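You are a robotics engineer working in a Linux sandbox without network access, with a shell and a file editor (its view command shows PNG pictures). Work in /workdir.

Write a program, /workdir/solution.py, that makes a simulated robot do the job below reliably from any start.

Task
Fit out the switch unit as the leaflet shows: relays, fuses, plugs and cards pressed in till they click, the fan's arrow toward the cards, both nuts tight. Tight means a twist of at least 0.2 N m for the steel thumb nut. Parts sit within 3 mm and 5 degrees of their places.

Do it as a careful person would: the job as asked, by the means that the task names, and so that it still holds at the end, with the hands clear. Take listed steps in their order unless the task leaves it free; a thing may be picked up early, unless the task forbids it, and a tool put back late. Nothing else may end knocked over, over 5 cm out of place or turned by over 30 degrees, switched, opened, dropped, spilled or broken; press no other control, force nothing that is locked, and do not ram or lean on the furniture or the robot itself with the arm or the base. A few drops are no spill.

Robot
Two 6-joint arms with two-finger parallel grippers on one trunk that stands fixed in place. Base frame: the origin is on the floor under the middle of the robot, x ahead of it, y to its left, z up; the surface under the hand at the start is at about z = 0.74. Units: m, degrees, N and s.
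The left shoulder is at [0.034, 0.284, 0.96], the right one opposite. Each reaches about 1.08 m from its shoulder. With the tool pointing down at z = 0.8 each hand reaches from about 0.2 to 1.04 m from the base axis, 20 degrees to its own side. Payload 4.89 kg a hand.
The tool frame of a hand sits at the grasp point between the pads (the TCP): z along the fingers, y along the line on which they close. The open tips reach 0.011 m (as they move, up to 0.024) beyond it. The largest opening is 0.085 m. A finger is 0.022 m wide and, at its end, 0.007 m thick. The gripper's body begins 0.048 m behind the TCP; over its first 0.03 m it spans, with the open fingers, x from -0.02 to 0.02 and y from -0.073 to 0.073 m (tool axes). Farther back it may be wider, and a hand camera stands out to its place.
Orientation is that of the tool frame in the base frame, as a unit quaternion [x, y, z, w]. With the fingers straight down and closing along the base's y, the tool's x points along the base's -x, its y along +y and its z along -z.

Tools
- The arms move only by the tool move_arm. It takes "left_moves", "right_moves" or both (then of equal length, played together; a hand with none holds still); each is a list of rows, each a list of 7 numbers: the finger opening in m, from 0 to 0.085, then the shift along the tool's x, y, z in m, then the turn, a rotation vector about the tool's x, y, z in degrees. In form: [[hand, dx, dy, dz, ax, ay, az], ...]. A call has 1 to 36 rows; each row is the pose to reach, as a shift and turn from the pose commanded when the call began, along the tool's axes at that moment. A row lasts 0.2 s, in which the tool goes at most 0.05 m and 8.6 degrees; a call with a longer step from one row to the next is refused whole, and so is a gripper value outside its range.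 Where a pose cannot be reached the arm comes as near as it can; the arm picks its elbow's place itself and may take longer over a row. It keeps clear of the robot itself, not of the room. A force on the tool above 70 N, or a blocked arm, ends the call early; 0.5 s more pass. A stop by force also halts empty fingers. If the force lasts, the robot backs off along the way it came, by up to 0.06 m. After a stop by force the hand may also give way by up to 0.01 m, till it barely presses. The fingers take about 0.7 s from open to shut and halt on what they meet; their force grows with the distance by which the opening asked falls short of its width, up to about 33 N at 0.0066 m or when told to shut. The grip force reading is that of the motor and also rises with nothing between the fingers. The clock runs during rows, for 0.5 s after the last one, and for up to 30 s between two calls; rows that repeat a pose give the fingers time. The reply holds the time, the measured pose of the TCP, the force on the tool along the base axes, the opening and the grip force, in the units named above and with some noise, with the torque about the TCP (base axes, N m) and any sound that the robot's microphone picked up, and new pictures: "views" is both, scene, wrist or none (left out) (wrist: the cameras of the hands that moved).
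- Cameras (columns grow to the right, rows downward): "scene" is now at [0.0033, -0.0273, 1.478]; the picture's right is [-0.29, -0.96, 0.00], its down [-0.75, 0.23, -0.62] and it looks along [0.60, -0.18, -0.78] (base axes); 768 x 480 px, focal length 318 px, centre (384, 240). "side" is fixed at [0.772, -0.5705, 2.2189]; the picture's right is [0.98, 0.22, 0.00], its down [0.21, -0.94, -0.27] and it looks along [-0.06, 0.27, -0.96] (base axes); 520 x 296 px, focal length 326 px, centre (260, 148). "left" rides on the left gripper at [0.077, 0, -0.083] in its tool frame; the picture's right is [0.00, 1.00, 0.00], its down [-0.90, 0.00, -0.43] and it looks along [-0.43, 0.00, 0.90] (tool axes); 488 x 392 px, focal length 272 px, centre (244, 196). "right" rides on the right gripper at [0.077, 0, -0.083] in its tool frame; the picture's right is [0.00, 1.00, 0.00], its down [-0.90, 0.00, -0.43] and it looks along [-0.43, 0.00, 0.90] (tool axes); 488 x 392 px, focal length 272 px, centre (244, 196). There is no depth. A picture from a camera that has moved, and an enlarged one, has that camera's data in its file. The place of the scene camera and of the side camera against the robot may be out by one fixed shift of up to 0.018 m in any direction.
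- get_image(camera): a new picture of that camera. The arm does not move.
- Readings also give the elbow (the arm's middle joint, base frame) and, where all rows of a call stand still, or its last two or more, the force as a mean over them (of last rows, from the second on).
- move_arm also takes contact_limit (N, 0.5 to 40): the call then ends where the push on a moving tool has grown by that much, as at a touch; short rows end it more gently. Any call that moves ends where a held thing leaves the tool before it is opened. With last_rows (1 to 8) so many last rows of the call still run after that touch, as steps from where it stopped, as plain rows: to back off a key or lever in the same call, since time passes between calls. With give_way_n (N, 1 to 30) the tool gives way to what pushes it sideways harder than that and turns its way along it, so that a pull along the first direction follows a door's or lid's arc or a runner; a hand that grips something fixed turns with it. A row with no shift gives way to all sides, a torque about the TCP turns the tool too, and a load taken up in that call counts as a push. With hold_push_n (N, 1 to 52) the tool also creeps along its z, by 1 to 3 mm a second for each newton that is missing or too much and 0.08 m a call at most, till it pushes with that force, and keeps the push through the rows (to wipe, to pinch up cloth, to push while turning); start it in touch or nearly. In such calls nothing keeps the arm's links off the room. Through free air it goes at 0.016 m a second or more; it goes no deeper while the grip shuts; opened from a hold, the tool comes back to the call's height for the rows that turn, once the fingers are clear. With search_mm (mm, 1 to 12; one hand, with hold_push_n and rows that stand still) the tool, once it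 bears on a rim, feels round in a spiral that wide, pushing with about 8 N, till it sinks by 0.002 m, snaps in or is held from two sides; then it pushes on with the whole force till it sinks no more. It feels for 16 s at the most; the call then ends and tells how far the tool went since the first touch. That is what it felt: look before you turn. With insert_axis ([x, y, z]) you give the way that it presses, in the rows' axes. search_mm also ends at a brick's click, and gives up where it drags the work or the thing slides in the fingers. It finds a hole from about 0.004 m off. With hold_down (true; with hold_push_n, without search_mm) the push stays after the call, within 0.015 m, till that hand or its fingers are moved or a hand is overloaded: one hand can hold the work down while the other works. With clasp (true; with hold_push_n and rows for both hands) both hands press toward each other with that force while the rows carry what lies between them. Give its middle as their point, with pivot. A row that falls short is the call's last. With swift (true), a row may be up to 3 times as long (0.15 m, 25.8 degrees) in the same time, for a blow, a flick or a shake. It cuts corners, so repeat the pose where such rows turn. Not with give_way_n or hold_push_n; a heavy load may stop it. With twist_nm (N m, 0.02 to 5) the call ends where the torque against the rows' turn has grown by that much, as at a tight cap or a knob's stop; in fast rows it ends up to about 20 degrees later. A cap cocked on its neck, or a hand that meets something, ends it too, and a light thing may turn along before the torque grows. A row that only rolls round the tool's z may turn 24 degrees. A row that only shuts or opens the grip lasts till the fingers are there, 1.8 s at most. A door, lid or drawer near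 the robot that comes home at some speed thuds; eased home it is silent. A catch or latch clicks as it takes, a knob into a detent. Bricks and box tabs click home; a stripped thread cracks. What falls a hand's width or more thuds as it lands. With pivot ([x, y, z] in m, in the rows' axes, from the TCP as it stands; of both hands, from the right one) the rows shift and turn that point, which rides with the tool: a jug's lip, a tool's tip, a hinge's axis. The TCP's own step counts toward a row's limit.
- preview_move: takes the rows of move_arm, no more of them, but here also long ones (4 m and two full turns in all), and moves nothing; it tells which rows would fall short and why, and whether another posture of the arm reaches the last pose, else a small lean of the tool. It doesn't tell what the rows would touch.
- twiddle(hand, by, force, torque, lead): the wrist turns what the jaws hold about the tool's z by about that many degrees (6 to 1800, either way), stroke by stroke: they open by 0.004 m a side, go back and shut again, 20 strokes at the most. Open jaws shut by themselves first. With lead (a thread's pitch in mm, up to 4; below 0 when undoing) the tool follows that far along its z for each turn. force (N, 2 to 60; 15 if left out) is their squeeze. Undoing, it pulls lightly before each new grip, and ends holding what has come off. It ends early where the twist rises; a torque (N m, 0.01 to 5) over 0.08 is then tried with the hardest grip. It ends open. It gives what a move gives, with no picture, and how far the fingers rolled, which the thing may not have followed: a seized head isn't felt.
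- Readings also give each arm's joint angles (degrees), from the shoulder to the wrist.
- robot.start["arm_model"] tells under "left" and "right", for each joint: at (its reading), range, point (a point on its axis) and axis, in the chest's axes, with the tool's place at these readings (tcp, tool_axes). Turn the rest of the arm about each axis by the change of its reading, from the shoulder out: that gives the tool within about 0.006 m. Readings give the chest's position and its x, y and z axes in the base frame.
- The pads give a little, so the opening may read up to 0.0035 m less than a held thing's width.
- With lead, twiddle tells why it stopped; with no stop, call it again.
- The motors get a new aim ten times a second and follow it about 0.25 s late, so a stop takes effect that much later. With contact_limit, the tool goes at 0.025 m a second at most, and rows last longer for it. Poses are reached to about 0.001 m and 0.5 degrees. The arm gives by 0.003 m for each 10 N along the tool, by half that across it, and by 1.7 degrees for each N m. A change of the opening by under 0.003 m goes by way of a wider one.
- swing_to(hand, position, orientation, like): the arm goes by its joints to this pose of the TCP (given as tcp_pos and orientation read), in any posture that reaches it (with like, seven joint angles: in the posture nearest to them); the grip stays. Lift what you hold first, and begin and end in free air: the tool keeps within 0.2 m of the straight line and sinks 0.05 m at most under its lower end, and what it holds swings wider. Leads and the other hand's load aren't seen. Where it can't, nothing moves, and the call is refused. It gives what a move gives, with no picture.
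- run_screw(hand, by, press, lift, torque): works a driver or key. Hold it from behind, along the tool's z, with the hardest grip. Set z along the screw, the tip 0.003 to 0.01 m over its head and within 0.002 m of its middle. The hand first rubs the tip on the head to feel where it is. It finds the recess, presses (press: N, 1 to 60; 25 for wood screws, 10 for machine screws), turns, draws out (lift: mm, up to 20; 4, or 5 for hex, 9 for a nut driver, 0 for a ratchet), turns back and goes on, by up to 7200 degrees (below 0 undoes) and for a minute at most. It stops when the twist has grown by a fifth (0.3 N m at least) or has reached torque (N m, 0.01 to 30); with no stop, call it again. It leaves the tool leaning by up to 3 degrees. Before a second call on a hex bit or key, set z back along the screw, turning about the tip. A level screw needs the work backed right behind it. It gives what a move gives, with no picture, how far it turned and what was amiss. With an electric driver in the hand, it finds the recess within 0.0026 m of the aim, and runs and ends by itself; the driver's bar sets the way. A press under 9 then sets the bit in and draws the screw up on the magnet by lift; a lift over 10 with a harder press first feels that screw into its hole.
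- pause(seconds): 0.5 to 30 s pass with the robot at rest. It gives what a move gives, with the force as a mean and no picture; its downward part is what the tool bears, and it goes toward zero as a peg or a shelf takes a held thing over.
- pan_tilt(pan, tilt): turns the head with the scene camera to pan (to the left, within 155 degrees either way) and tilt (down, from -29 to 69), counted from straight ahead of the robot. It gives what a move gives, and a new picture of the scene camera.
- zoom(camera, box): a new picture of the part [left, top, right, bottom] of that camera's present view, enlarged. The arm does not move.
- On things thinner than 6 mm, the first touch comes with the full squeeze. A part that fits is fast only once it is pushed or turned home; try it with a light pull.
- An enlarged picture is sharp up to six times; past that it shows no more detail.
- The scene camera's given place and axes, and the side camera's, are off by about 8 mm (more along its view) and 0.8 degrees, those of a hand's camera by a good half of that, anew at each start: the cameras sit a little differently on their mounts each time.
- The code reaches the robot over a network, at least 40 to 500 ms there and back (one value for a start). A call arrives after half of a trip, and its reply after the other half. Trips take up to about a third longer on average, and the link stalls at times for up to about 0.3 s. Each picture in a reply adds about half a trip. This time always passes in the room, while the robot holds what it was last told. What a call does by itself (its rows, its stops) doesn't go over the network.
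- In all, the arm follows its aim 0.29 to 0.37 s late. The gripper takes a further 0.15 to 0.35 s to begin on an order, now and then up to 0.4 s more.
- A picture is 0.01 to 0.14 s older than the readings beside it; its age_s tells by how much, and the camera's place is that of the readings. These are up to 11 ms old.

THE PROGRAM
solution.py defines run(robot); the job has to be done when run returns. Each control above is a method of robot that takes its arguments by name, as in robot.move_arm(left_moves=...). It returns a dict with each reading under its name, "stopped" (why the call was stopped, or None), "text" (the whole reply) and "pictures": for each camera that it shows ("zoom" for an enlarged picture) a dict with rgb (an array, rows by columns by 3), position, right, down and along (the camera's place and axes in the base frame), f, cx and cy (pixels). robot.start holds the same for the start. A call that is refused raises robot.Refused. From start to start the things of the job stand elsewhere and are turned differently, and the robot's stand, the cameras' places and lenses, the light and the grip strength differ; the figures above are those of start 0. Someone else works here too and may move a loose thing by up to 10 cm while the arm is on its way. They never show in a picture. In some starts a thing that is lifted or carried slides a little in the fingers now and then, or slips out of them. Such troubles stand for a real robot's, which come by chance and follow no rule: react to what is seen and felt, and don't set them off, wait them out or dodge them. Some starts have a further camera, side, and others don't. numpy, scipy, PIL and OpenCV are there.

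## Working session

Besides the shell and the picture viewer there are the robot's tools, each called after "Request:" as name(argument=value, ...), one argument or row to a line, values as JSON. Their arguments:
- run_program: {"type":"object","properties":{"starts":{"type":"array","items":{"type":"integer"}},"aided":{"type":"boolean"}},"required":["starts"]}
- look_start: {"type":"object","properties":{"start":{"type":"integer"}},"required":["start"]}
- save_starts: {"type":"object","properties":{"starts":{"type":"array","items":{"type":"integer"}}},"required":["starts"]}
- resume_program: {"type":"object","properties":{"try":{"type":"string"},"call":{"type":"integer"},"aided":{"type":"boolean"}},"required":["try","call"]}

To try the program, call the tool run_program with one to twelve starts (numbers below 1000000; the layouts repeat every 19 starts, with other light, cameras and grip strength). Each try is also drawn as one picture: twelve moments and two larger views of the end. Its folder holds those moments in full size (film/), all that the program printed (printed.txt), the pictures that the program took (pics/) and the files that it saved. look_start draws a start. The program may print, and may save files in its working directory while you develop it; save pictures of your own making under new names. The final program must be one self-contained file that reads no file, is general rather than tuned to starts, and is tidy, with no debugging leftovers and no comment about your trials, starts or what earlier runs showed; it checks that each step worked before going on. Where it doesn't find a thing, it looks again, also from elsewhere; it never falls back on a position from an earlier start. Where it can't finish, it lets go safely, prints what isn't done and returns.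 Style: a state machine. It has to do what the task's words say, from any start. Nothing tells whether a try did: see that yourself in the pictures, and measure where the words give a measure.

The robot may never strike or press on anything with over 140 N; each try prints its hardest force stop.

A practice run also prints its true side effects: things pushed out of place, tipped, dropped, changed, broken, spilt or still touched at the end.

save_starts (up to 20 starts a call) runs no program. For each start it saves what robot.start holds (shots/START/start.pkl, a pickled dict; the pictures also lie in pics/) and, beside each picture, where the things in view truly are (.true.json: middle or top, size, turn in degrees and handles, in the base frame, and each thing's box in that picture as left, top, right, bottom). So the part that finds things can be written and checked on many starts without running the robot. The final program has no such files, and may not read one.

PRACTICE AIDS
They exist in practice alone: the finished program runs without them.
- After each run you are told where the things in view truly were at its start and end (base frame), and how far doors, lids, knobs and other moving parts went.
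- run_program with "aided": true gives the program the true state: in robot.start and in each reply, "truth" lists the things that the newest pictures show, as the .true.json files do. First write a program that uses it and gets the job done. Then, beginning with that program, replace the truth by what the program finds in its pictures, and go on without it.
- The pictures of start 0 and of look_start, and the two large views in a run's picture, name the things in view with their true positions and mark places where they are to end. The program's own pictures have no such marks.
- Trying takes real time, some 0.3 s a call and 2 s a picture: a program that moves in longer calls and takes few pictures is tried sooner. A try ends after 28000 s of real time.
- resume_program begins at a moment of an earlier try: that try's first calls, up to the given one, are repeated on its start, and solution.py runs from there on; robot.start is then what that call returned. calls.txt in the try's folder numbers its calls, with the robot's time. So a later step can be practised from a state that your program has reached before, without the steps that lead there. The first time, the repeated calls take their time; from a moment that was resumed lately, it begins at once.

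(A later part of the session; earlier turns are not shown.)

```bash
cd /workdir && cat src/c_vision.py
```

```text
# ---------------------------------------------------------------- pictures

# Per colour: its hue, the half width of that, and the least saturation.
HUES = {"red": (357, 11, 0.15), "orange": (23, 11, 0.22), "yellow": (49, 12, 0.28), "green": (115, 27, 0.14),
        "board": (150, 19, 0.24), "blue": (215, 17, 0.26), "purple": (268, 24, 0.2)}
TABLE_COLOUR = np.array([0.432, 0.51, 0.485])
STRIDE = 3


def likeness(hsv, colour):
    """How much each pixel (hue in degrees, saturation and value in 0..1) looks like the colour."""
    hue, saturation, value = hsv[..., 0], hsv[..., 1], hsv[..., 2]
    chroma = value * saturation
    if colour in HUES:
        middle, half, least = HUES[colour]
        return (ramp(np.abs(wrap(hue - middle)), half + 4, half - 3) * ramp(saturation, least, least + 0.12)
                * ramp(chroma, *((0.025, 0.06) if colour == "green" else (0.04, 0.09))))
    if colour == "vivid":
        return ramp(saturation, 0.24, 0.36) * ramp(chroma, 0.05, 0.09)
    if colour == "dark":
        return ramp(value, 0.3, 0.22)
    if colour == "black":
        not_bench = np.maximum(ramp(np.abs(hue - 155), 15, 40), ramp(chroma, 0.05, 0.02))
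        return ramp(value, 0.6, 0.42) * ramp(chroma, 0.13, 0.08) * not_bench
    neutral = ramp(saturation * np.cos(np.radians(hue - 161)), 0.115, 0.06) * ramp(saturation, 0.22, 0.13)
    if colour == "white":
        return ramp(value, 0.36, 0.52) * neutral
    beige = ramp(saturation, 0.085, 0.125) * ramp(value, 0.42, 0.55) * ramp(np.abs(hue - 55), 28, 16)
    return ramp(value, 0.14, 0.24) * neutral * (1 - beige)


class View:
    """A picture, and its camera's pose corrected by `error` (true pose in the frame of the stated one)."""

    def __init__(self, picture, error=np.eye(4), gains=1.0):
        self.rgb = np.asarray(picture["rgb"])
        axes = np.stack([picture["right"], picture["down"], picture["along"]], 1)
        self.stated = pose(picture["position"], Rotation.from_matrix(axes).as_matrix())
        self.pose = self.stated @ error
        self.f, self.centre = picture["f"], np.array([picture["cx"], picture["cy"]]) - 0.5
        self.size = np.array(self.rgb.shape[1::-1])
        self.smooth = cv2.GaussianBlur((self.rgb / 255 * gains).astype(np.float32), (0, 0), 0.7)
        self.hidden_by = []
        self._masks, self._layers = {}, {}

    def mask(self, colour):
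        if colour not in self._masks:
            self._masks[colour] = likeness(cv2.cvtColor(self.smooth, cv2.COLOR_RGB2HSV), colour)
        return self._masks[colour]

    def pixels(self, local):
        return self.centre + self.f * local[..., :2] / np.maximum(local[..., 2:], 1e-3)

    def project(self, points):
        return self.pixels(apply(inverse(self.pose), points))

    def rays(self, pixels):
        flat = (np.asarray(pixels) - self.centre) / self.f
        return np.concatenate([flat, np.ones_like(flat[..., :1])], -1) @ self.pose[:3, :3].T

    def on_level(self, pixels, height):
        rays = self.rays(pixels)
        return self.pose[:3, 3] + rays * (height - self.pose[2, 3]) / rays[..., 2:]

    def inside(self, pixels, margin=0):
        return np.all((pixels >= margin) & (pixels <= self.size - 1 - margin), -1)

    def unhidden(self, points, things=()):
        """Which points have a free line of sight past the things, each (shape, pose)."""
        eye = self.pose[:3, 3]
        return first_hits(eye, points - eye, [*self.hidden_by, *things], 0.3 * MM)[0] > 0.99

    def coarse(self):
        """The middles of the picture's cells of STRIDE x STRIDE pixels."""
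        return np.stack(np.meshgrid(*(np.arange(STRIDE // 2, n, STRIDE) for n in self.size)), -1)

    def render(self, things):
        """The depth and the colour that the things give each cell."""
        depths, colours = np.full(self.coarse.shape[:2], 9.0, np.float32), np.full(self.coarse.shape[:2], "none", "U8")
        for shape, T in [*self.hidden_by, *things]:
            key = shape, T.tobytes(), self.pose.tobytes()
            if key not in self._layers:
                depth, colour = first_hits(self.pose[:3, 3], self.rays(self.coarse).reshape(-1, 3), [(shape, T)])
                cells = np.flatnonzero(np.isfinite(depth))
                self._layers[key] = cells, depth[cells], colour[cells]
            cells, depth, colour = self._layers[key]
            nearer = depth < depths.flat[cells]
            depths.flat[cells[nearer]], colours.flat[cells[nearer]] = depth[nearer], colour[nearer]
        return depths, colours


def first_hits(eye, rays, things, grow=0.0):
    """Per ray from the eye: the multiple of it at which one of the things is met, and the colour there."""
    depths, colours = np.full(len(rays), np.inf), np.full(len(rays), "none", "U8")
    directions = unit_vector(rays)
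    for shape, T in things:
        way = apply(T, shape.middle) - eye
        near = np.flatnonzero(way @ way - (directions @ way) ** 2 < (shape.radius + grow) ** 2)
        if len(near):
            depth, box, _ = shape.cast(apply(inverse(T), eye), rays[near] @ T[:3, :3], grow)
            nearer = depth < depths[near]
            depths[near[nearer]], colours[near[nearer]] = depth[nearer], shape.colours[box[nearer]]
    return depths, colours


def sample(image, pixels):
    pixels = pixels.astype(np.float32)
    return cv2.remap(image, pixels[..., 0], pixels[..., 1], cv2.INTER_LINEAR, borderMode=cv2.BORDER_REPLICATE)


class Edges:
    """The edges of a shape that a view should show, and the best matches within `reach` (m) of each."""

    def __init__(self, view, shape, T, reach, things=()):
        self.view = view
        points, tangents = shape.edges
        world = apply(T, points)
        pixels = view.project(world)
        along = view.project(apply(T, points + tangents * MM)) - pixels
        depth = apply(inverse(view.pose), world)[:, 2]
        keep = view.inside(pixels, 3) & (depth > 0.02) & (np.linalg.norm(along, axis=1) * depth / view.f > 0.25 * MM)
        eye = apply(inverse(T), view.pose[:3, 3])
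        keep[keep] = shape.cast(eye, points[keep] - eye, -0.15 * MM)[0] > 0.997
        keep[keep] = view.unhidden(world[keep], things)
        index = np.flatnonzero(keep)
        along = unit_vector(along[index])
        normals = along[:, ::-1] * (1, -1)
        hits = [shape.cast(eye, view.rays(pixels[index] + normals * side) @ T[:3, :3]) for side in (-1.5, 1.5)]
        before, after = (shape.colours[box] for _, box, _ in hits)
        with np.errstate(invalid="ignore"):
            crease = (hits[0][2] != hits[1][2]) | (np.abs(hits[0][0] - hits[1][0]) > 0.004)
        keep = ((before != after) | crease) & ~(np.isin(before, ("none", "dull")) & np.isin(after, ("none", "dull")))
        self.index = index[keep]
        self.points, self.normals = points[self.index], normals[keep]
        self.pixel_size = depth[self.index] / view.f
        self.start = pixels[self.index]
        self.outline = (before != after)[keep]
        if len(self.index):
            self._match(along[keep], before[keep], after[keep], reach)

    def _match(self, along, before, after, reach):
        span = int(np.clip(reach / np.median(self.pixel_size), 3, 60)) + 3
        offsets = np.arange(-span, span + 1.0)
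        line = self.start[:, None] + offsets[:, None] * self.normals[:, None]
        profile = sum(sample(self.view.smooth, line + along[:, None] * k) for k in (-1.5, 0, 1.5)) / 3
        root = np.sqrt(profile + 0.01)
        slope = np.linalg.norm(root[:, 2:] - root[:, :-2], axis=2)
        left, middle, right = slope[:, 1:-3], slope[:, 2:-2], slope[:, 3:-1]
        score = np.where((middle > left) & (middle >= right), middle / (middle + 0.06), 0)
        score *= self.view.inside(line[:, 3:-3], 1)
        hsv = cv2.cvtColor(profile, cv2.COLOR_RGB2HSV)
        for colour in set(before) | set(after):
            if colour in HUES or colour in ("black", "white", "grey"):
                like = likeness(hsv, colour)
                for mine, other, here, there in ((before, after, like[:, 1:-5], like[:, 5:-1]),
                                                 (after, before, like[:, 5:-1], like[:, 1:-5])):
                    rows = mine == colour
                    score[rows] *= 1 - (0.5 if colour == "grey" else 0.9) * (1 - here[rows])
                    rows &= other != colour
                    score[rows] *= 1 - (0.6 if colour in HUES else 0.3) * there[rows]
        best = np.argsort(-score, axis=1)[:, :4]
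        peak = offsets[3:-3] + 0.5 * (left - right) / np.minimum(left - 2 * middle + right, -1e-6)
        self.offsets = np.take_along_axis(peak, best, 1)
        self.scores = np.take_along_axis(score, best, 1) * np.where(self.outline, 1, 0.6)[:, None]

    def moved(self, to_camera):
        """How far (pixels) each edge point lies from where it was sought, along its normal."""
        return ((self.view.pixels(apply(to_camera, self.points)) - self.start) * self.normals).sum(1)

    def pull(self, moved, spread):
        """Per edge point: the way to its match (pixels) and how much that counts (0..1)."""
        miss = self.offsets - moved[:, None]
        width = np.maximum(spread / self.pixel_size, 0.7)[:, None]
        weight = self.scores * np.exp(-0.5 * (miss / width) ** 2) + 1e-12
        total = weight.sum(1)
        return (weight * miss).sum(1) / total, total / (total + 0.12)


def fit(shape, views, place, slack, reaches, things=()):
    """Fit numbers x, starting from zero and known to within `slack`, so the shape's edges meet the views'.

    place(x) gives the shape's pose and the camera's pose for each view. Returns x, the share of
    outline that was matched, and how well each number is now known.
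    """
    slack = np.asarray(slack, float)
    x, quality, information = np.zeros(len(slack)), 0.0, np.eye(len(slack))

    def relative(values):
        T, cameras = place(values)
        return [inverse(camera) @ T for camera in cameras]

    for reach in reaches:
        found = [Edges(view, shape, view.pose @ C, reach, things) for view, C in zip(views, relative(x))]
        used = [i for i, edges in enumerate(found) if len(edges.index)]
        if not used:
            break
        for spread in reach * np.array([0.6, 0.45, 0.3, 0.2, 0.15]):
            now, varied = relative(x), [relative(x + step) for step in np.diag(slack * 0.01)]
            information, push, matched = np.eye(len(x)), -x / slack, []
            for i in used:
                edges = found[i]
                moved = edges.moved(now[i])
                miss, weight = edges.pull(moved, spread)
                matched.append(weight[edges.outline])
                slopes = np.stack([edges.moved(other[i]) - moved for other in varied], 1) / 0.01
                weight = weight / (0.3 + (max(spread, 0.3 * MM) / edges.pixel_size) ** 2) * min(1, 60 / len(weight))
                information += slopes.T @ (slopes * weight[:, None])
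                push += slopes.T @ (weight * miss)
            x = x + np.linalg.solve(information, push) * slack
            matched = np.concatenate(matched)
            quality = matched.sum() / (len(matched) + 10)
    return x, quality, np.sqrt(np.diag(np.linalg.inv(information))) * slack


def fit_pose(shape, views, T, slack, reaches, things=(), frame=np.eye(4)):
    """Refine a pose by shifts and turns about the shape's middle, along the axes of `frame`."""
    pivot = pose(apply(T, shape.middle), frame[:3, :3])
    rest = inverse(pivot) @ T
    slack = np.concatenate([np.multiply(slack[:3], MM), np.radians(slack[3:])])
    x, quality, _ = fit(shape, views, lambda v: (pivot @ nudge(v) @ rest, [view.pose for view in views]),
                        slack, reaches, things)
    return pivot @ nudge(x) @ rest, quality


def plan_grid(frame, x_range, y_range, step):
    """Points on the plane z = 0 of a frame, as rows along its x."""
    x, y = np.meshgrid(np.arange(*x_range, step), np.arange(*y_range, step))
    return apply(frame, np.stack([x, y, 0 * x], -1))


def find_board(view, height):
    """The unit's rough pose, from the green rectangle of its board; None if there is none."""
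    grid = plan_grid(shift(z=height), (0.2, 1.3), (-0.9, 0.9), 2 * MM)
    pixels = view.project(grid)
    green = ((sample(view.mask("board"), pixels) > 0.5) & view.inside(pixels)).astype(np.uint8)
    count, labels, stats, _ = cv2.connectedComponentsWithStats(cv2.morphologyEx(green, cv2.MORPH_OPEN, np.ones((3, 3))))
    if count < 2:
        return None
    board = grid[labels == 1 + stats[1:, cv2.CC_STAT_AREA].argmax()]
    (x, y), sides, angle = cv2.minAreaRect(board[:, :2].astype(np.float32))
    if not (0.32 < max(sides) < 0.39 and 0.15 < min(sides) < 0.22):
        return None
    rough = shift(x, y, height) @ turn(Z, angle + (90 if sides[0] < sides[1] else 0))
    fits = [fit_pose(UNIT, [view], rough @ turn(Z, flip), (10, 10, 1, 0.01, 0.01, 3), (0.015, 0.008)) for flip in (0, 180)]
    return max(fits, key=lambda result: result[1])[0]
```

```bash
cd /workdir && cat src/d_arm.py src/e_world.py src/f_pilot.py
```

```text
# ---------------------------------------------------------------- the arms

CAMERA_PLACE = np.array([0.077, 0, -0.083])
CAMERA_MOUNT = pose(CAMERA_PLACE) @ turn(Y, -25.5) @ turn(Z, 90)
DOWN = turn(Y, 180)
WIDE = 0.085
WRIST_RADIUS = 0.06


def tip_reach(opening):
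    """How far the fingertips stand beyond the TCP."""
    link = 0.05715
    return 0.024 - link + np.sqrt(link ** 2 - (opening / 2 - 0.0062) ** 2)


@functools.lru_cache(maxsize=None)
def gripper_shape(opening_mm, margin):
    half, tip, m = opening_mm / 2, tip_reach(opening_mm * MM) / MM, margin
    boxes = [(20 + m, 30 + m, (-62, -45 + m)), (20 + m, 45 + m, (-100, -62 + m)), (38 + m, 38 + m, (-200, -100 + m)),
             ((-56 - m, -30), 19 + m, (-118, -79 + m)), ((63 - m, 99 + m), 16 + m, (-113 - m, -80 + m)),
             ((38, 63), 8 + m, (-125 - m, -100 + m))]
    for s in (-1, 1):
        boxes += [(11, (s * half, s * (half + 7)), (tip - 7, tip)),
                  (11, (s * half, s * (half + 13.5)), (tip - 38, tip - 7)),
                  (15, (s * half, s * (half + 20)), (tip - 44, tip - 38)),
                  (19, (s * min(half, 20), s * (half + 31)), (tip - 62, tip - 44)),
                  (19 + m, (s * 20, s * (63 + 0.3 * half + m)), (tip - 108, tip - 62))]
    return Shape([("hand", *box) for box in boxes])


def gripper(opening, margin=3):
    """The hand at this opening, in the tool frame; all but the fingers are grown by a margin (mm)."""
    return gripper_shape(int(round(opening / MM)), margin)


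class Arm:
    """One arm: its readings, its kinematics and its moves. Poses are those of the tool, in the base frame."""

    def __init__(self, rig, name):
        self.rig, self.name = rig, name
        self.side = 1 if name == "left" else -1
        self.opening = WIDE
        self.camera_error, self.gains = np.eye(4), 1.0
        model, lens = rig.reading["arm_model"][name], rig.reading["pictures"][name]
        self.lens = lens["f"], np.array([lens["cx"], lens["cy"]]), np.array(lens["rgb"].shape[1::-1])
        points = np.array(model["point"]) + rig.reading["chest position"]
        across = np.array(model["axis"][1])
        links = points[[3, 4]] - points[[1, 3]]
        self.base = points[0]
        self.stretch = length(links - np.outer(links @ across, across)).sum()
        self.wrist = abs((points[6] - points[5]) @ model["axis"][5])
        self.offset = (points[6] - points[0]) @ across
        self.hand = (np.array(model["tcp"]) + rig.reading["chest position"] - points[5]) @ model["tool_axes"][2]

    # -- readings

    def read(self, key):
        return self.rig.reading[f"{self.name}_{key}"]

    @property
    def pose(self):
        return pose(self.read("tcp_pos"), Rotation.from_quat(self.read("orientation")).as_matrix())

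    @property
    def width(self):
        return self.read("grip_width")

    # -- kinematics

    def frame(self, position, direction):
        """The wrist's middle, the arm plane's normal and the axis of the last joint but one."""
        middle = position - direction * self.hand
        out = middle - self.base
        angle = np.arctan2(out[..., 1], out[..., 0]) - np.arcsin(np.clip(self.offset / length(out[..., :2]), -1, 1))
        normal = np.stack([-np.sin(angle), np.cos(angle), 0 * angle], -1)
        return middle, normal, unit_vector(np.cross(direction, normal))

    def roll(self, T):
        """The last joint's angle; it falls as the tool turns about its z."""
        axis = self.frame(T[..., :3, 3], T[..., :3, 2])[2]
        return np.degrees(np.arctan2(-(T[..., :3, 1] * axis).sum(-1), -(T[..., :3, 0] * axis).sum(-1)))

    def with_roll(self, position, direction, roll):
        axis = self.frame(position, direction)[2]
        return pose(position, np.stack([-axis, np.cross(axis, direction), direction], -1)) @ turn(Z, -roll)

    def reserve(self, T):
        """How much farther (m) the arm could stretch at this pose; below zero it can't take the pose."""
        middle, normal, axis = self.frame(T[..., :3, 3], T[..., :3, 2])
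        stretch = length(middle - axis * self.wrist - normal * self.offset - self.base)
        cramped = (np.abs(self.roll(T)) > 168) | (np.abs((T[..., :3, 2] * normal).sum(-1)) > 0.9) | (stretch < 0.25)
        return np.where(cramped, -1.0, self.stretch - 0.012 - stretch)

    def wrist_points(self, T):
        """Points along the middle of the wrist's links."""
        middle, normal, axis = self.frame(T[..., :3, 3], T[..., :3, 2])
        corner = middle - axis * self.wrist
        return np.stack([middle + T[..., :3, 2] * 0.05, middle, corner, corner - normal * self.offset], -2)

    def effort(self, A, B):
        """About how many seconds the way from A to B takes."""
        distance, angle = gap_between(A, B)
        return np.maximum(distance / 0.22, np.maximum(angle, np.abs(self.roll(A) - self.roll(B))) / 60)

    def between(self, A, B, step=0.045, swing=8.3):
        """Poses from A to B in steps of so many m and degrees, on a way that keeps the last joint off its stops."""
        roll_a, roll_b = self.roll(A), self.roll(B)
        count = max(1, int(np.ceil(gap_between(A, B)[0] / step)))
        while True:
            share = np.linspace(0, 1, count + 1)[:, None]
            way = self.with_roll(A[:3, 3] + share * (B[:3, 3] - A[:3, 3]),
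                                 unit_vector(A[:3, 2] + share * (B[:3, 2] - A[:3, 2])),
                                 roll_a + share[:, 0] * (roll_b - roll_a))
            widest = gap_between(way[:-1], way[1:])[1].max()
            if widest <= swing or count > 400:
                return list(way[1:])
            count = max(count + 1, int(count * widest / swing))

    # -- moves

    def play(self, way, opening=None, **options):
        """Go through the poses, one per row, counted from the present pose."""
        if opening is not None:
            self.opening = float(np.clip(opening, 0, WIDE))
        origin = self.pose
        for first in range(0, len(way), 36):
            steps = inverse(origin) @ np.array(way[first:first + 36])
            rows = np.column_stack([np.full(len(steps), self.opening), steps[:, :3, 3], rotation_vector(steps)])
            reply = self.rig.call("move_arm", **{self.name + "_moves": rows.tolist()}, **options)
            origin = way[first + len(steps) - 1]
            if reply["stopped"]:
                break
        return reply

    def move(self, *targets, opening=None, step=0.045, swift=False, **options):
        """Go straight from target to target, with a short rest at each."""
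        way = [self.pose]
        for target in targets:
            way += self.between(way[-1], target, step, 19 if swift else 8.3) + [target]
        return self.play(way[1:], opening, **options, **({"swift": True} if swift else {}))

    def settle(self, target, within=0.6 * MM, tries=2):
        """Take out what is left between the measured pose and the target."""
        for _ in range(tries):
            distance, angle = gap_between(self.pose, target)
            if distance < within and angle < 0.4:
                return
            self.move(target)

    def feel(self, target, limit, step=0.005):
        """Go toward the target till the push has grown by `limit` N."""
        return self.play(self.between(self.pose, target, step), contact_limit=limit)

    def set_fingers(self, opening):
        return self.play([self.pose] * 2, opening)

    # -- pictures

    def view(self, picture):
        """The picture as a view whose camera stands where the tool's reading puts it."""
        axes = np.stack([picture["right"], picture["down"], picture["along"]], 1)
        position = self.pose[:3, 3] + axes @ CAMERA_MOUNT[:3, :3].T @ CAMERA_PLACE
        view = View({**picture, "position": position}, self.camera_error, self.gains)
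        view.tool = view.stated @ inverse(CAMERA_MOUNT)
        view.hidden_by = [(gripper(self.width, 0), view.tool)]
        return view

    def picture(self, point=None, field=None):
        """The hand camera's whole view, or `field` metres of it around a point."""
        if point is None:
            return self.view(self.rig.call("get_image", camera=self.name)["pictures"][self.name])
        f, centre, size = self.lens
        local = apply(inverse(self.pose @ CAMERA_MOUNT @ self.camera_error), point)
        depth = max(local[2], 0.03)
        half = size / 2 * np.clip(field * f / depth / size[1], 1 / 6, 0.99)
        middle = np.clip(centre + f * local[:2] / depth, half, size - half)
        box = [*(middle - half).tolist(), *(middle + half).tolist()]
        return self.view(self.rig.call("zoom", camera=self.name, box=box)["pictures"]["zoom"])


class Rig:
    """The robot, with its latest readings."""

    def __init__(self, robot):
        self.robot, self.reading = robot, robot.start
        self.left, self.right = self.arms = Arm(self, "left"), Arm(self, "right")

    def call(self, control, **arguments):
        reply = getattr(self.robot, control)(**arguments)
        if "left_tcp_pos" in reply:
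            self.reading = reply
        return reply


# ---------------------------------------------------------------- what is known of the bench

class Setback(Exception):
    """A step didn't turn out as it should."""


class Piece:
    """One part: its pose (None while it is missing or in a hand) and the place it has been fitted in."""

    def __init__(self, kind):
        self.kind, self.pose, self.merit, self.place, self.held = kind, None, 0.0, None, False

    @property
    def loose(self):
        return self.pose is not None and self.place is None

    @property
    def missing(self):
        return self.pose is None and not self.held


class World:
    def __init__(self, unit):
        self.unit = unit
        self.tray, self.rack = Piece(KIT_TRAY), Piece(RACK)
        self.parts = [Piece(step.kind) for step in LEAFLET_STEPS]
        self.pieces = [self.tray, self.rack, *self.parts]

    @property
    def bench(self):
        return self.unit @ shift(z=-BOARD_HEIGHT)

    @property
    def level(self):
        return self.unit[2, 3] - BOARD_HEIGHT

    def on_bench(self, points):
        """Which points are over the bench and not under the leaflet."""
        x, y, _ = np.moveaxis(apply(inverse(self.bench), points), -1, 0)
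        under = (np.abs(x - LEAFLET_POSE[0, 3]) < LEAFLET.hi[0, 0] + 0.004) & (y > LEAFLET_POSE[1, 3])
        return (x > BENCH_X[0]) & (x < BENCH_X[1]) & (y > BENCH_Y[0]) & (y < BENCH_Y[1]) & ~under

    def piece_of(self, kind):
        return next(piece for piece in self.pieces if piece.kind is kind)

    def things(self, without=None):
        """All that stands on the bench, each as (shape, pose)."""
        found = [(UNIT, self.unit), (LEAFLET, self.bench @ LEAFLET_POSE)]
        found += [(piece.kind.shape, piece.pose) for piece in self.pieces if piece is not without]
        return [(shape, T) for shape, T in found if T is not None]

    def obstacles(self, without=None):
        return Obstacles([(BENCH, self.bench), *self.things(without)])


# ---------------------------------------------------------------- moving about

TRAVEL_GAP = 0.02
LOOKS = np.concatenate([turn(Z, side) @ turn(Y, tilt) @ turn(Z, np.arange(0, 360, 30.0)) @ DOWN
                        for tilt in (0, 14, 28, 40) for side in range(0, 360 if tilt else 1, 45)])


def room(arm, poses, obstacles, opening, enough, load=None):
    """The least gap that the hand, the wrist and a load, given as (shape, pose in the hand), leave at each pose."""
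    gaps = np.minimum(obstacles.clearance(gripper(opening), poses, enough),
                      obstacles.distances(arm.wrist_points(poses)).min((-1, -2)) - WRIST_RADIUS)
    return gaps if load is None else np.minimum(gaps, obstacles.clearance(load[0], poses @ load[1], enough))


class Pilot:
    """Takes one hand at a time about the bench, clear of what is known; the other waits aside."""

    def __init__(self, rig, world):
        self.rig, self.world, self.active = rig, world, None

    @staticmethod
    def parking(arm):
        return arm.with_roll(np.array([0.36, 0.62 * arm.side, 1.12]), -Z, 0.0)

    def park(self):
        if self.active is not None:
            self.travel(self.active, self.parking(self.active), WIDE)
            self.active = None

    def route(self, arm, target, opening, load):
        """Corners of the lowest way up, across and down to the target that keeps clear of everything."""
        start, obstacles = arm.pose, self.world.obstacles()
        ends = np.array([start, target])
        tight = room(arm, ends, obstacles, opening, TRAVEL_GAP, load) - 1.5 * MM

        def raised(T, height):
            T = shift(z=height - T[2, 3]) @ T
            while arm.reserve(T) < 0.005 and length(T[:2, 3] - arm.base[:2]) > 0.5:
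                T = arm.with_roll(T[:3, 3] + 0.01 * unit_vector((arm.base - T[:3, 3]) * (1, 1, 0)), T[:3, 2], arm.roll(T))
            return T

        best, best_gap = None, -np.inf
        for height in np.arange(ends[:, 2, 3].min(), 1.25, 0.03):
            corners = [raised(T, height) for T in ends if height > T[2, 3] + 0.01] + [target]
            way = np.array([T for A, B in zip([start] + corners, corners) for T in arm.between(A, B, 0.015, 6)])
            wanted = np.full(len(way), TRAVEL_GAP - 1.5 * MM)
            for end, gap in zip(ends, tight):
                away = length(way[:, :2, 3] - end[:2, 3]) + 0.1 * np.radians(gap_between(way, end)[1])
                wanted = np.minimum(wanted, gap + 0.4 * away)
            gap = min((room(arm, way, obstacles, opening, TRAVEL_GAP, load) - wanted).min(),
                      arm.reserve(way).clip(-0.03).min() + 0.011)
            if gap >= 0:
                return corners
            if gap > best_gap:
                best, best_gap = corners, gap
        if best_gap < -0.012:
            raise Setback("no free way for the hand")
        return best

    def travel(self, arm, target, opening=None, load=None):
        if arm is not self.active:
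            self.park()
            self.active = arm
        widest = arm.width if load else max(arm.width, opening or 0)
        reply = arm.move(*self.route(arm, target, widest, load), opening=opening, swift=load is None)
        if reply["stopped"]:
            raise Setback(reply["stopped"])
        if gap_between(arm.pose, target)[0] > 0.012:
            raise Setback("the arm fell short")

    def look(self, point, distance, wish=None, arms=None, without=None):
        """Bring a hand camera to face the point from above; wish(arm, tools, cameras) adds to each pose's cost."""
        cameras = LOOKS @ CAMERA_MOUNT
        cameras = np.concatenate([pose(point - cameras[:, :3, 2] * distance * far, cameras[:, :3, :3])
                                  for far in (1, 1.3, 1.7)])
        tools = cameras @ inverse(CAMERA_MOUNT)
        hidden = first_hits(point, cameras[:, :3, 3] - point, self.world.things(without))[0] < 1
        basic = 3 * (length(cameras[:, :3, 3] - point) / distance - 1) + (lean(cameras) / 22) ** 2 + 6 * hidden
        choices = []
        for arm in arms or self.rig.arms:
            usable = np.flatnonzero((arm.reserve(tools) > 0.01) & (lean(cameras) < 55)
                                    & (tools[:, 2, 3] > self.world.level + 0.13))
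            cost = basic + arm.effort(arm.pose, tools) + 2 * (arm is not self.active)
            cost = cost + (wish(arm, tools, cameras) if wish else 0)
            usable = usable[np.argsort(cost[usable])][:120]
            usable = usable[room(arm, tools[usable], self.world.obstacles(), WIDE, 0.03) >= 0.025] if len(usable) else []
            choices += [(cost[i], arm, tools[i]) for i in usable[:1]]
        if not choices:
            raise Setback("no place to look from")
        _, arm, tool = min(choices, key=lambda choice: choice[0])
        self.travel(arm, tool, WIDE)
        return arm
```

```bash
cd /workdir && cat src/g_calibration.py src/h_finder.py src/i_scout.py
```

```text
# ---------------------------------------------------------------- finding the unit and calibrating the cameras

BENCH_LEVEL = 0.74


def spot_unit(rig):
    """Clear the head camera's view and find the unit roughly, turning the head if need be."""
    for arm in rig.arms:
        arm.move(Pilot.parking(arm), opening=WIDE, swift=True)
    for pan in (None, 0, -30, 30, -60, 60):
        reply = rig.call("get_image", camera="scene") if pan is None else rig.call("pan_tilt", pan=pan, tilt=48)
        unit = find_board(View(reply["pictures"]["scene"]), BENCH_LEVEL + BOARD_HEIGHT)
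        if unit is not None:
            return unit
    raise Setback("the switch unit is not in sight")


def balance(arm, view, world):
    """Set the camera's colour gains so that the bench in front of the unit has its own colour."""
    points = plan_grid(world.bench, (-0.4, 0.4), (-0.4, 0.1), 0.01).reshape(-1, 3)
    points = points[view.inside(view.project(points), 5)]
    points = points[view.unhidden(points, world.things())]
    if len(points) > 50:
        arm.gains = arm.gains * TABLE_COLOUR / np.median(sample(view.smooth, view.project(points)[None])[0], 0)


def fit_cameras(world, sights, reaches):
    """Fit the unit's pose and the errors of the cameras' mounts to the sights, each (arm, view)."""
    arms = list(dict.fromkeys(arm for arm, _ in sights))
    slack = [0.01, 0.01, 0.003, 0.03] + [0.005, 0.005, 0.005, 0.01, 0.01, 0.01] * len(arms)

    def errors(x):
        return {arm: arm.camera_error @ nudge(x[4 + 6 * i:]) for i, arm in enumerate(arms)}

    def poses(x):
        mounts = errors(x)
        return world.unit @ nudge([*x[:3], 0, 0, x[3]]), [view.stated @ mounts[arm] for arm, view in sights]

    x, quality, _ = fit(UNIT, [view for _, view in sights], poses, slack, reaches)
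    world.unit, cameras = poses(x)
    for arm, error in errors(x).items():
        arm.camera_error = error
    for (_, view), camera in zip(sights, cameras):
        view.pose = camera
    return quality


def calibrate(pilot):
    """Look at the unit with each hand from several sides. Returns the views."""
    world, sights = pilot.world, []
    for arm in sorted(pilot.rig.arms, key=lambda arm: length(arm.base - world.unit[:3, 3])):
        for distance, roll, along in ((0.32, 0, 0.02), (0.2, 80, 0.1), (0.2, -10, 0.08), (0.24, -120, 0.1)):
            point = apply(world.unit, (-arm.side * along, -0.04, 0.025))
            pilot.look(point, distance, lambda _, tools, __: np.abs(arm.roll(tools) + arm.side * roll) / 10, [arm])
            if not any(arm is seen for seen, _ in sights):
                balance(arm, arm.picture(), world)
            sights.append((arm, arm.picture()))
            if len(sights) == 1:
                guesses = [world.unit @ shift(x * MM, y * MM) for x in range(-36, 37, 12) for y in (-20, 0, 20)]
                fits = [fit_pose(UNIT, [sights[0][1]], T, (10, 10, 0.01, 0.01, 0.01, 2), (0.012, 0.005)) for T in guesses]
                world.unit = max(fits, key=lambda result: result[1])[0]
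        quality = fit_cameras(world, sights, (0.012, 0.006, 0.003, 0.0015, 0.001))
    if quality < 0.3:
        raise Setback("the unit doesn't look as it should")
    return [view for _, view in sights]


# ---------------------------------------------------------------- finding the parts

LOOKALIKES = {"green": ("board",), "black": ("dull", "grey", "white", "board"),
              "grey": ("dull", "black", "white", "board", "green"), "white": ("dull", "grey")}
SEARCH_ORDER = ([CARDS[3]], [CARDS[2]], [CARDS[0]], [RACK, KIT_TRAY, FAN], PLUGS, [BAR, RELAYS[1], FUSES[3]],
                [RELAYS[0], FUSES[0]], [FUSES[1]], [FUSES[2]], [CARDS[1]], [FILTER], [NUT])
HEIGHTS = np.array([0.008, 0.022, 0.038, 0.06, 0.084])
CELL = 0.004
FLAT, FREE = np.array([1, 1, 0, 0, 0, 1]), np.ones(6)
RANDOM = np.random.default_rng(0)
ANY_WAY_UP = pose(rotation=Rotation.random(1200, RANDOM).as_matrix())

# A kind at a pose: the area (mm²) in the pictures that speaks for it, that area's share of all that
# speaks, and the share of its edges that were found.
Match = collections.namedtuple("Match", "kind pose area purity quality", defaults=[None, None, 0.0, 0.0, 0.0])


class Sight:
    """A view beside what the known things should show in it."""

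    def __init__(self, view, world, without=None):
        self.view = view
        depths, self.colours = view.render(world.things(without))
        self.depths = cv2.erode(depths, np.ones((2, 2)))
        self.colours[~world.on_bench(view.on_level(view.coarse, world.level)) & (self.colours == "none")] = "print"
        self._evidence = {}

    def evidence(self, colour):
        """Per pixel, from -1 to 1: against the colour, or for it where nothing known accounts for it."""
        if colour not in self._evidence:
            known = np.isin(self.colours, (colour, "print", "hand", *LOOKALIKES.get(colour, ()))).astype(np.float32)
            known = cv2.resize(cv2.dilate(known, np.ones((3, 3))), tuple(self.view.size.tolist()))
            like = self.view.mask(colour)
            against = (1 - like) * (1 - 0.7 * self.view.mask("vivid") * (1 - known))
            if colour == "grey":
                against *= 1 - self.view.mask("dark")
            self._evidence[colour] = np.minimum(like - against, 1 - known).astype(np.float32)
        return self._evidence[colour]

    def read(self, local, colour):
        """The evidence at rows of points given in the camera's frame; none for hidden ones."""
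        pixels = self.view.pixels(local)
        seen = self.view.inside(pixels) & (local[..., 2] < sample(self.depths, (pixels - 1) / STRIDE) + 2 * MM)
        return sample(self.evidence(colour), pixels) * seen

    def weigh(self, kind, poses):
        """Per pose: the area (mm²) that the evidence is for less that which it is against, and both added."""
        points, normals, colours, shows = kind.shape.skin
        relative = inverse(self.view.pose) @ poses
        eyes = unit_vector(inverse(relative)[:, :3, 3] - kind.shape.middle)
        areas = (eyes @ normals.T).clip(0) * shows[(eyes @ SIDES.T).argmax(1)]
        local = apply(relative.astype(np.float32), points.astype(np.float32))
        votes = []
        for colour in np.unique(colours):
            vote = self.read(local[:, colours == colour], colour) * areas[:, colours == colour]
            votes.append(vote if colour in (kind.colour, "black") else vote + 1.5 * vote.clip(0))
        votes = np.hstack(votes)
        return np.array([votes.sum(1), np.abs(votes).sum(1)])


def best_views(views, point, radius, things, count=4):
    """The views that show most of what is within the radius of the point."""
    points = point + radius * SIDES[SIDES[:, 2] > 0.25][::3]
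    shares = [(view.inside(view.project(points), 4) & view.unhidden(points, things)).mean() for view in views]
    costs = [length(view.pose[:3, 3] - point) / view.f / (share + 0.01) for view, share in zip(views, shares)]
    return [views[i] for i in np.argsort(costs) if shares[i] > 0.3][:count]


def spots(world, sights, kinds):
    """Middles of the patches in the kinds' colour that nothing known accounts for, the clearest first."""
    tallest = max(apply(kind.rests, kind.shape.points)[..., 2].max() for kind in kinds)
    grids = np.array([plan_grid(world.bench @ shift(z=height), BENCH_X, BENCH_Y, CELL)
                      for height in HEIGHTS[HEIGHTS < tallest + 0.028]], np.float32)
    net, total = np.zeros((2, *grids.shape[:3]))
    for sight in sights:
        votes = sight.read(apply(inverse(sight.view.pose).astype(np.float32), np.vstack(grids)), kinds[0].colour)
        net, total = net + votes.reshape(net.shape), total + np.abs(votes).reshape(net.shape)
    strength = np.where(net > 0.3 * (total + 0.5), net, 0)
    solid = cv2.morphologyEx(strength.any(0).astype(np.uint8), cv2.MORPH_OPEN, np.ones((2, 2)), anchor=(0, 0))
    _, labels, stats, _ = cv2.connectedComponentsWithStats(solid)
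    found = []
    for label in np.flatnonzero(stats[1:, cv2.CC_STAT_AREA] >= 8) + 1:
        weights = strength[:, labels == label].ravel() + 1e-9
        if stats[label, cv2.CC_STAT_AREA] * CELL ** 2 < 12 * max(kind.shape.radius for kind in kinds) ** 2:
            middle = np.average(grids[:, labels == label].reshape(-1, 3), 0, weights)
            found.append((np.sort(weights)[-60:].sum(), middle))
    return [middle for _, middle in sorted(found, key=lambda pair: -pair[0])]


def climb(kind, sights, poses, spread, freedom, floor):
    """The few best, unlike matches near the poses; `freedom` scales the shifts and turns that are tried."""
    shape = kind.shape

    def weigh(candidates):
        return sum(sight.weigh(kind, candidates) for sight in sights)

    def leaders(candidates, areas, count):
        chosen = []
        for i in np.argsort(-areas)[:20 * count]:
            distance, angle = gap_between(candidates[chosen], (candidates[i] @ kind.twins)[:, None])
            if len(chosen) < count and not np.any((angle < 25) & (distance < shape.radius)):
                chosen.append(i)
        return candidates[chosen]

    areas = weigh(poses)[0]
    for count, scale in zip((24, 16, 10, 6, 4, 3, 3, 3), spread * 0.72 ** np.arange(8)):
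        poses = leaders(poses, areas, count)
        size = len(poses), int(sum(freedom) * max(4, 30 / len(poses))), 2, 3
        steps = RANDOM.normal(size=size) * (RANDOM.random(size) < 0.5) * scale * (np.arange(size[1]) > 0)[:, None, None]
        steps = (steps @ poses[:, None, :3, :3].swapaxes(-1, -2)).reshape(*size[:2], 6) * freedom
        turns = Rotation.from_rotvec(steps[..., 3:].reshape(-1, 3) * 1.2 / shape.radius).as_matrix()
        middles = apply(poses, shape.middle)[:, None]
        trials = pose(middles + steps[..., :3], turns.reshape(steps.shape[:2] + (3, 3))) @ pose(-middles) @ poses[:, None]
        trials[..., 2, 3] += (floor - apply(trials, shape.points)[..., 2].min(-1)).clip(0)
        areas = weigh(trials.reshape(-1, 4, 4))[0].reshape(steps.shape[:2])
        poses, areas = trials[np.arange(len(poses)), areas.argmax(1)], areas.max(1)
    net, total = weigh(poses)
    swollen = poses @ pose(shape.middle, np.eye(3) * 1.5) @ pose(-shape.middle)
    net -= (weigh(swollen)[0] * 1.5 ** 2 - net).clip(0)
    return [Match(kind, T, area, area / (whole + 30)) for T, area, whole in zip(poses, net, total)]


def lying_matches(kind, sights, point, level):
    """Matches of a kind that rests on the bench and is seen at the point."""
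    eye = sights[0].view.pose[:3, 3]
    poses = (turn(Z, np.arange(0, 360, 15.0))[:, None] @ kind.rests).reshape(-1, 4, 4)
    middles = apply(poses, kind.shape.corners[kind.shape.colours[:-1] == kind.colour].mean((0, 1))) + Z * level
    seen = eye + (point - eye) * ((middles[:, 2] - eye[2]) / (point[2] - eye[2]))[:, None]
    poses = np.concatenate([pose((at - middles) * (1, 1, 0) + Z * level) @ poses for at in (seen, point)])
    return climb(kind, sights, poses, kind.shape.radius / 5, FLAT, level - MM)


def leaning_matches(kind, sights, point, level):
    """Matches of a kind that is at the point, propped up in any way."""
    turns = ANY_WAY_UP[kind.off_rest(ANY_WAY_UP) < 50]
    matches = climb(kind, sights, pose(point) @ turns @ pose(-kind.shape.middle), kind.shape.radius / 5, FREE, level)
    return [match for match in matches if kind.off_rest(match.pose) < 55]


def is_flat(kind, T, level):
    """Does the part rest on the bench in one of its usual ways?"""
    return kind.off_rest(T) < 1 and np.abs(kind.rests[:, 2, 3] + level - T[2, 3]).min() < 0.5 * MM


def sharpen(match, views, world, without=None):
    """The match with its pose refined on the edges."""
    reach = max(3 * MM, match.kind.shape.radius / 12)
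    slack = (reach / MM,) * 2 + ((0.01, 0.01, 0.01, 6) if is_flat(match.kind, match.pose, world.level) else (3, 6, 6, 6))
    T, quality = fit_pose(match.kind.shape, views, match.pose, slack, (reach, reach / 2, 1.2 * MM), world.things(without))
    return match._replace(pose=T, quality=quality)


def sharpest(matches, views, world, without=None):
    """Of the matches that explain about as much as the best, the one whose edges fit."""
    matches = sorted(matches, key=lambda match: -match.area)
    rivals = [sharpen(match, views, world, without) for match in matches[:4] if match.area > max(0.8 * matches[0].area, 0)]
    return max(rivals, key=lambda match: match.area * (match.quality + 0.3), default=Match())


def identify(world, colour, point, views, without=None):
    """The kind and pose that best explain a patch of colour."""
    things = world.things(without)
    kinds = list(dict.fromkeys(p.kind for p in world.pieces if p.kind.colour == colour and p.place is None))
    views = best_views(views, point, 0.7 * min(kind.shape.radius for kind in kinds), things)
    if not views:
        return Match()
    sights = [Sight(view, world, without) for view in views]
    matches = sorted((match for kind in kinds for match in lying_matches(kind, sights, point, world.level)),
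                     key=lambda match: -match.area)
    obstacles, flat = Obstacles(things), matches[0]
    ways = unit_vector(np.array([view.pose[:3, 3] - point for view in views]))
    if angle_of((ways @ ways.T).min()) > 15:
        for kind in list(dict.fromkeys(match.kind for match in matches if match.kind.faces))[:2]:
            if obstacles.distances(point).min() < kind.shape.radius + 0.005 or flat.purity < 0.6:
                for match in leaning_matches(kind, sights, point, world.level):
                    propped = obstacles.clearance(kind.shape, match.pose[None], 0.01)[0] < 3 * MM
                    matches.append(match._replace(area=match.area / (1.1 if propped else 1.6)))
    best = sharpest(matches, views, world, without)
    log(colour, point, best, matches, len(views))
    return best


def merit(match):
    """Above zero for a match that can be believed, about 0.5 for a clear one."""
    return match.purity * match.quality if match.purity > 0.35 and match.quality > 0.28 else 0.0


def locate_rack(world, views):
    """Find the rack under the cards that stand in it."""
    racked = [piece.pose for piece in world.parts if piece.kind in CARDS and piece.loose and piece.pose[2, 2] > 0.99]
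    seen = best_views(views, racked[0][:3, 3] + Z * 0.03, 0.09, world.things()) if racked else []
    if not seen:
        return
    starts = np.array([shift(*T[:2, 3], world.level) @ turn(Z, heading(T)) @ shift(-x * MM)
                       for T in racked for x in RACK_SLOT_X])
    misses = length(apply(starts, np.outer(RACK_SLOT_X, X * MM))[:, :, None] - [T[:3, 3] for T in racked]).min(1).max(1)
    sights = [Sight(view, world) for view in seen]
    match = sharpest(climb(RACK, sights, starts[misses < misses.min() + 0.012], MM, FLAT, world.level), seen, world)
    log('rack', racked[0][:3, 3], match, [], len(seen))
    world.rack.pose = match.pose


def read_rack(world, views):
    """Look for the missing cards and the filter in the rack's free slots."""
    for piece in [piece for piece in world.parts if piece.missing and piece.kind in (*CARDS, FILTER)]:
        others = [other.pose[:3, 3] for other in world.parts if other.pose is not None] + [np.zeros(3)]
        found = [Match()]
        for slot in [world.rack.pose @ shift(x * MM, 0, RACK_FLOOR * MM) for x in RACK_SLOT_X]:
            seen = best_views(views, apply(slot, Z * 0.07), 0.03, world.things())
            if seen and length(others - slot[:3, 3]).min() > 0.015:
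                matches = [Match(FILTER, slot, 1.0, 0.5)] if piece.kind is FILTER else climb(
                    piece.kind, [Sight(view, world) for view in seen], slot @ RACK.twins, 2 * MM, FLAT, world.level)
                found.append(sharpest(matches, seen, world))
                log('slot', slot[:3, 3], found[-1], [], len(seen))
        best = max(found, key=merit)
        piece.pose, piece.merit = best.pose, merit(best)


def discover(world, views):
    """Account for the patches of colour in the views with missing pieces; a clearer match ousts a doubtful one."""
    for kinds in SEARCH_ORDER:
        if RACK in kinds and world.rack.missing:
            locate_rack(world, views)
        if RACK in kinds and not world.rack.missing:
            read_rack(world, views)
        wanted, tried = [piece for piece in world.pieces if piece.missing and piece.kind in kinds], [np.zeros(3)]
        while any(piece.missing or piece.merit < 0.3 for piece in wanted) and len(tried) < 10:
            fresh = [point for point in spots(world, [Sight(view, world) for view in views], [p.kind for p in wanted])
                     if length(tried - point).min() > 0.008]
            if not fresh:
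                break
            tried.append(fresh[0])
            match = identify(world, kinds[0].colour, fresh[0], views)
            for piece in sorted((p for p in wanted if p.kind is match.kind), key=lambda p: p.loose * p.merit)[:1]:
                if merit(match) > piece.loose * piece.merit:
                    piece.pose, piece.merit = match.pose, merit(match)


# ---------------------------------------------------------------- looking at the bench

class Scout:
    """Looks over the bench with the hand cameras and keeps the world up to date."""

    def __init__(self, pilot):
        self.pilot, self.world = pilot, pilot.world

    def sweep(self, distance, views=(), near=None, radius=np.inf):
        """Yield views till they and the given ones show each bit of the bench, within a radius of a point, twice."""
        world = self.world
        cells = plan_grid(world.bench @ shift(z=0.012), (BENCH_X[0], 0.62), BENCH_Y, 0.03).reshape(-1, 3)
        cells = cells[world.on_bench(cells)]
        if near is not None:
            cells = cells[length(cells - near) < radius]
        cells[Obstacles([(UNIT, world.unit)]).distances(cells).min(1) == 0, 2] += BOARD_HEIGHT
        need = np.where(apply(inverse(world.bench), cells)[:, 0] < 0.5, 2.0, 1.0)
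        close = length(cells[:, None] - cells) < 0.4 * distance

        def covered(view):
            return (view.inside(view.project(cells), 15) & view.unhidden(cells, world.things())
                    & (length(cells - view.pose[:3, 3]) < 1.55 * distance))

        def loss(arm, tools, cameras):
            local = apply(inverse(cameras), cells[need > 0])
            across, down = np.moveaxis(local[..., :2] / local[..., 2:], -1, 0)
            seen = (np.abs(across) < 0.8) & (down > -0.65) & (down < 0.15) & (length(local) < 1.55 * distance)
            gain = seen @ need[need > 0]
            return -6 * gain / max(gain.max(), 1)

        need = (need - sum(covered(view) for view in views)).clip(0)
        while (close @ need).max() > 0.25 * close.sum(1).max():
            wanted = close @ need
            here = self.pilot.active.pose[:3, 3] if self.pilot.active else cells.mean(0)
            target = np.argmax((wanted > 0.25 * close.sum(1).max()) * (wanted / wanted.max() - 3 * length(cells - here) + 9))
            try:
                view = self.pilot.look(cells[target], distance, loss).picture()
            except Setback:
                need[close[target]] = 0
                continue
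            need = (need - np.maximum(covered(view), 0.5 * close[target])).clip(0)
            yield view

    def close_up(self, piece, wish=None, unlike=()):
        """An enlarged, slanting view of a piece, from another side than the views that it is to be unlike."""
        point, radius = apply(piece.pose, piece.kind.shape.middle), piece.kind.shape.radius
        ways = [unit_vector(view.pose[:3, 3] - point) for view in unlike]

        def cost(arm, tools, cameras):
            apart = sum(ramp(angle_of(-cameras[:, :3, 2] @ way), 40, 15) for way in ways)
            return 8 * apart + 2 * ramp(lean(cameras), 22, 0) + (wish(arm, tools, cameras) if wish else 0)

        return self.pilot.look(point, 0.14 + radius, cost, without=piece).picture(point, 2.4 * radius + 0.03)
```

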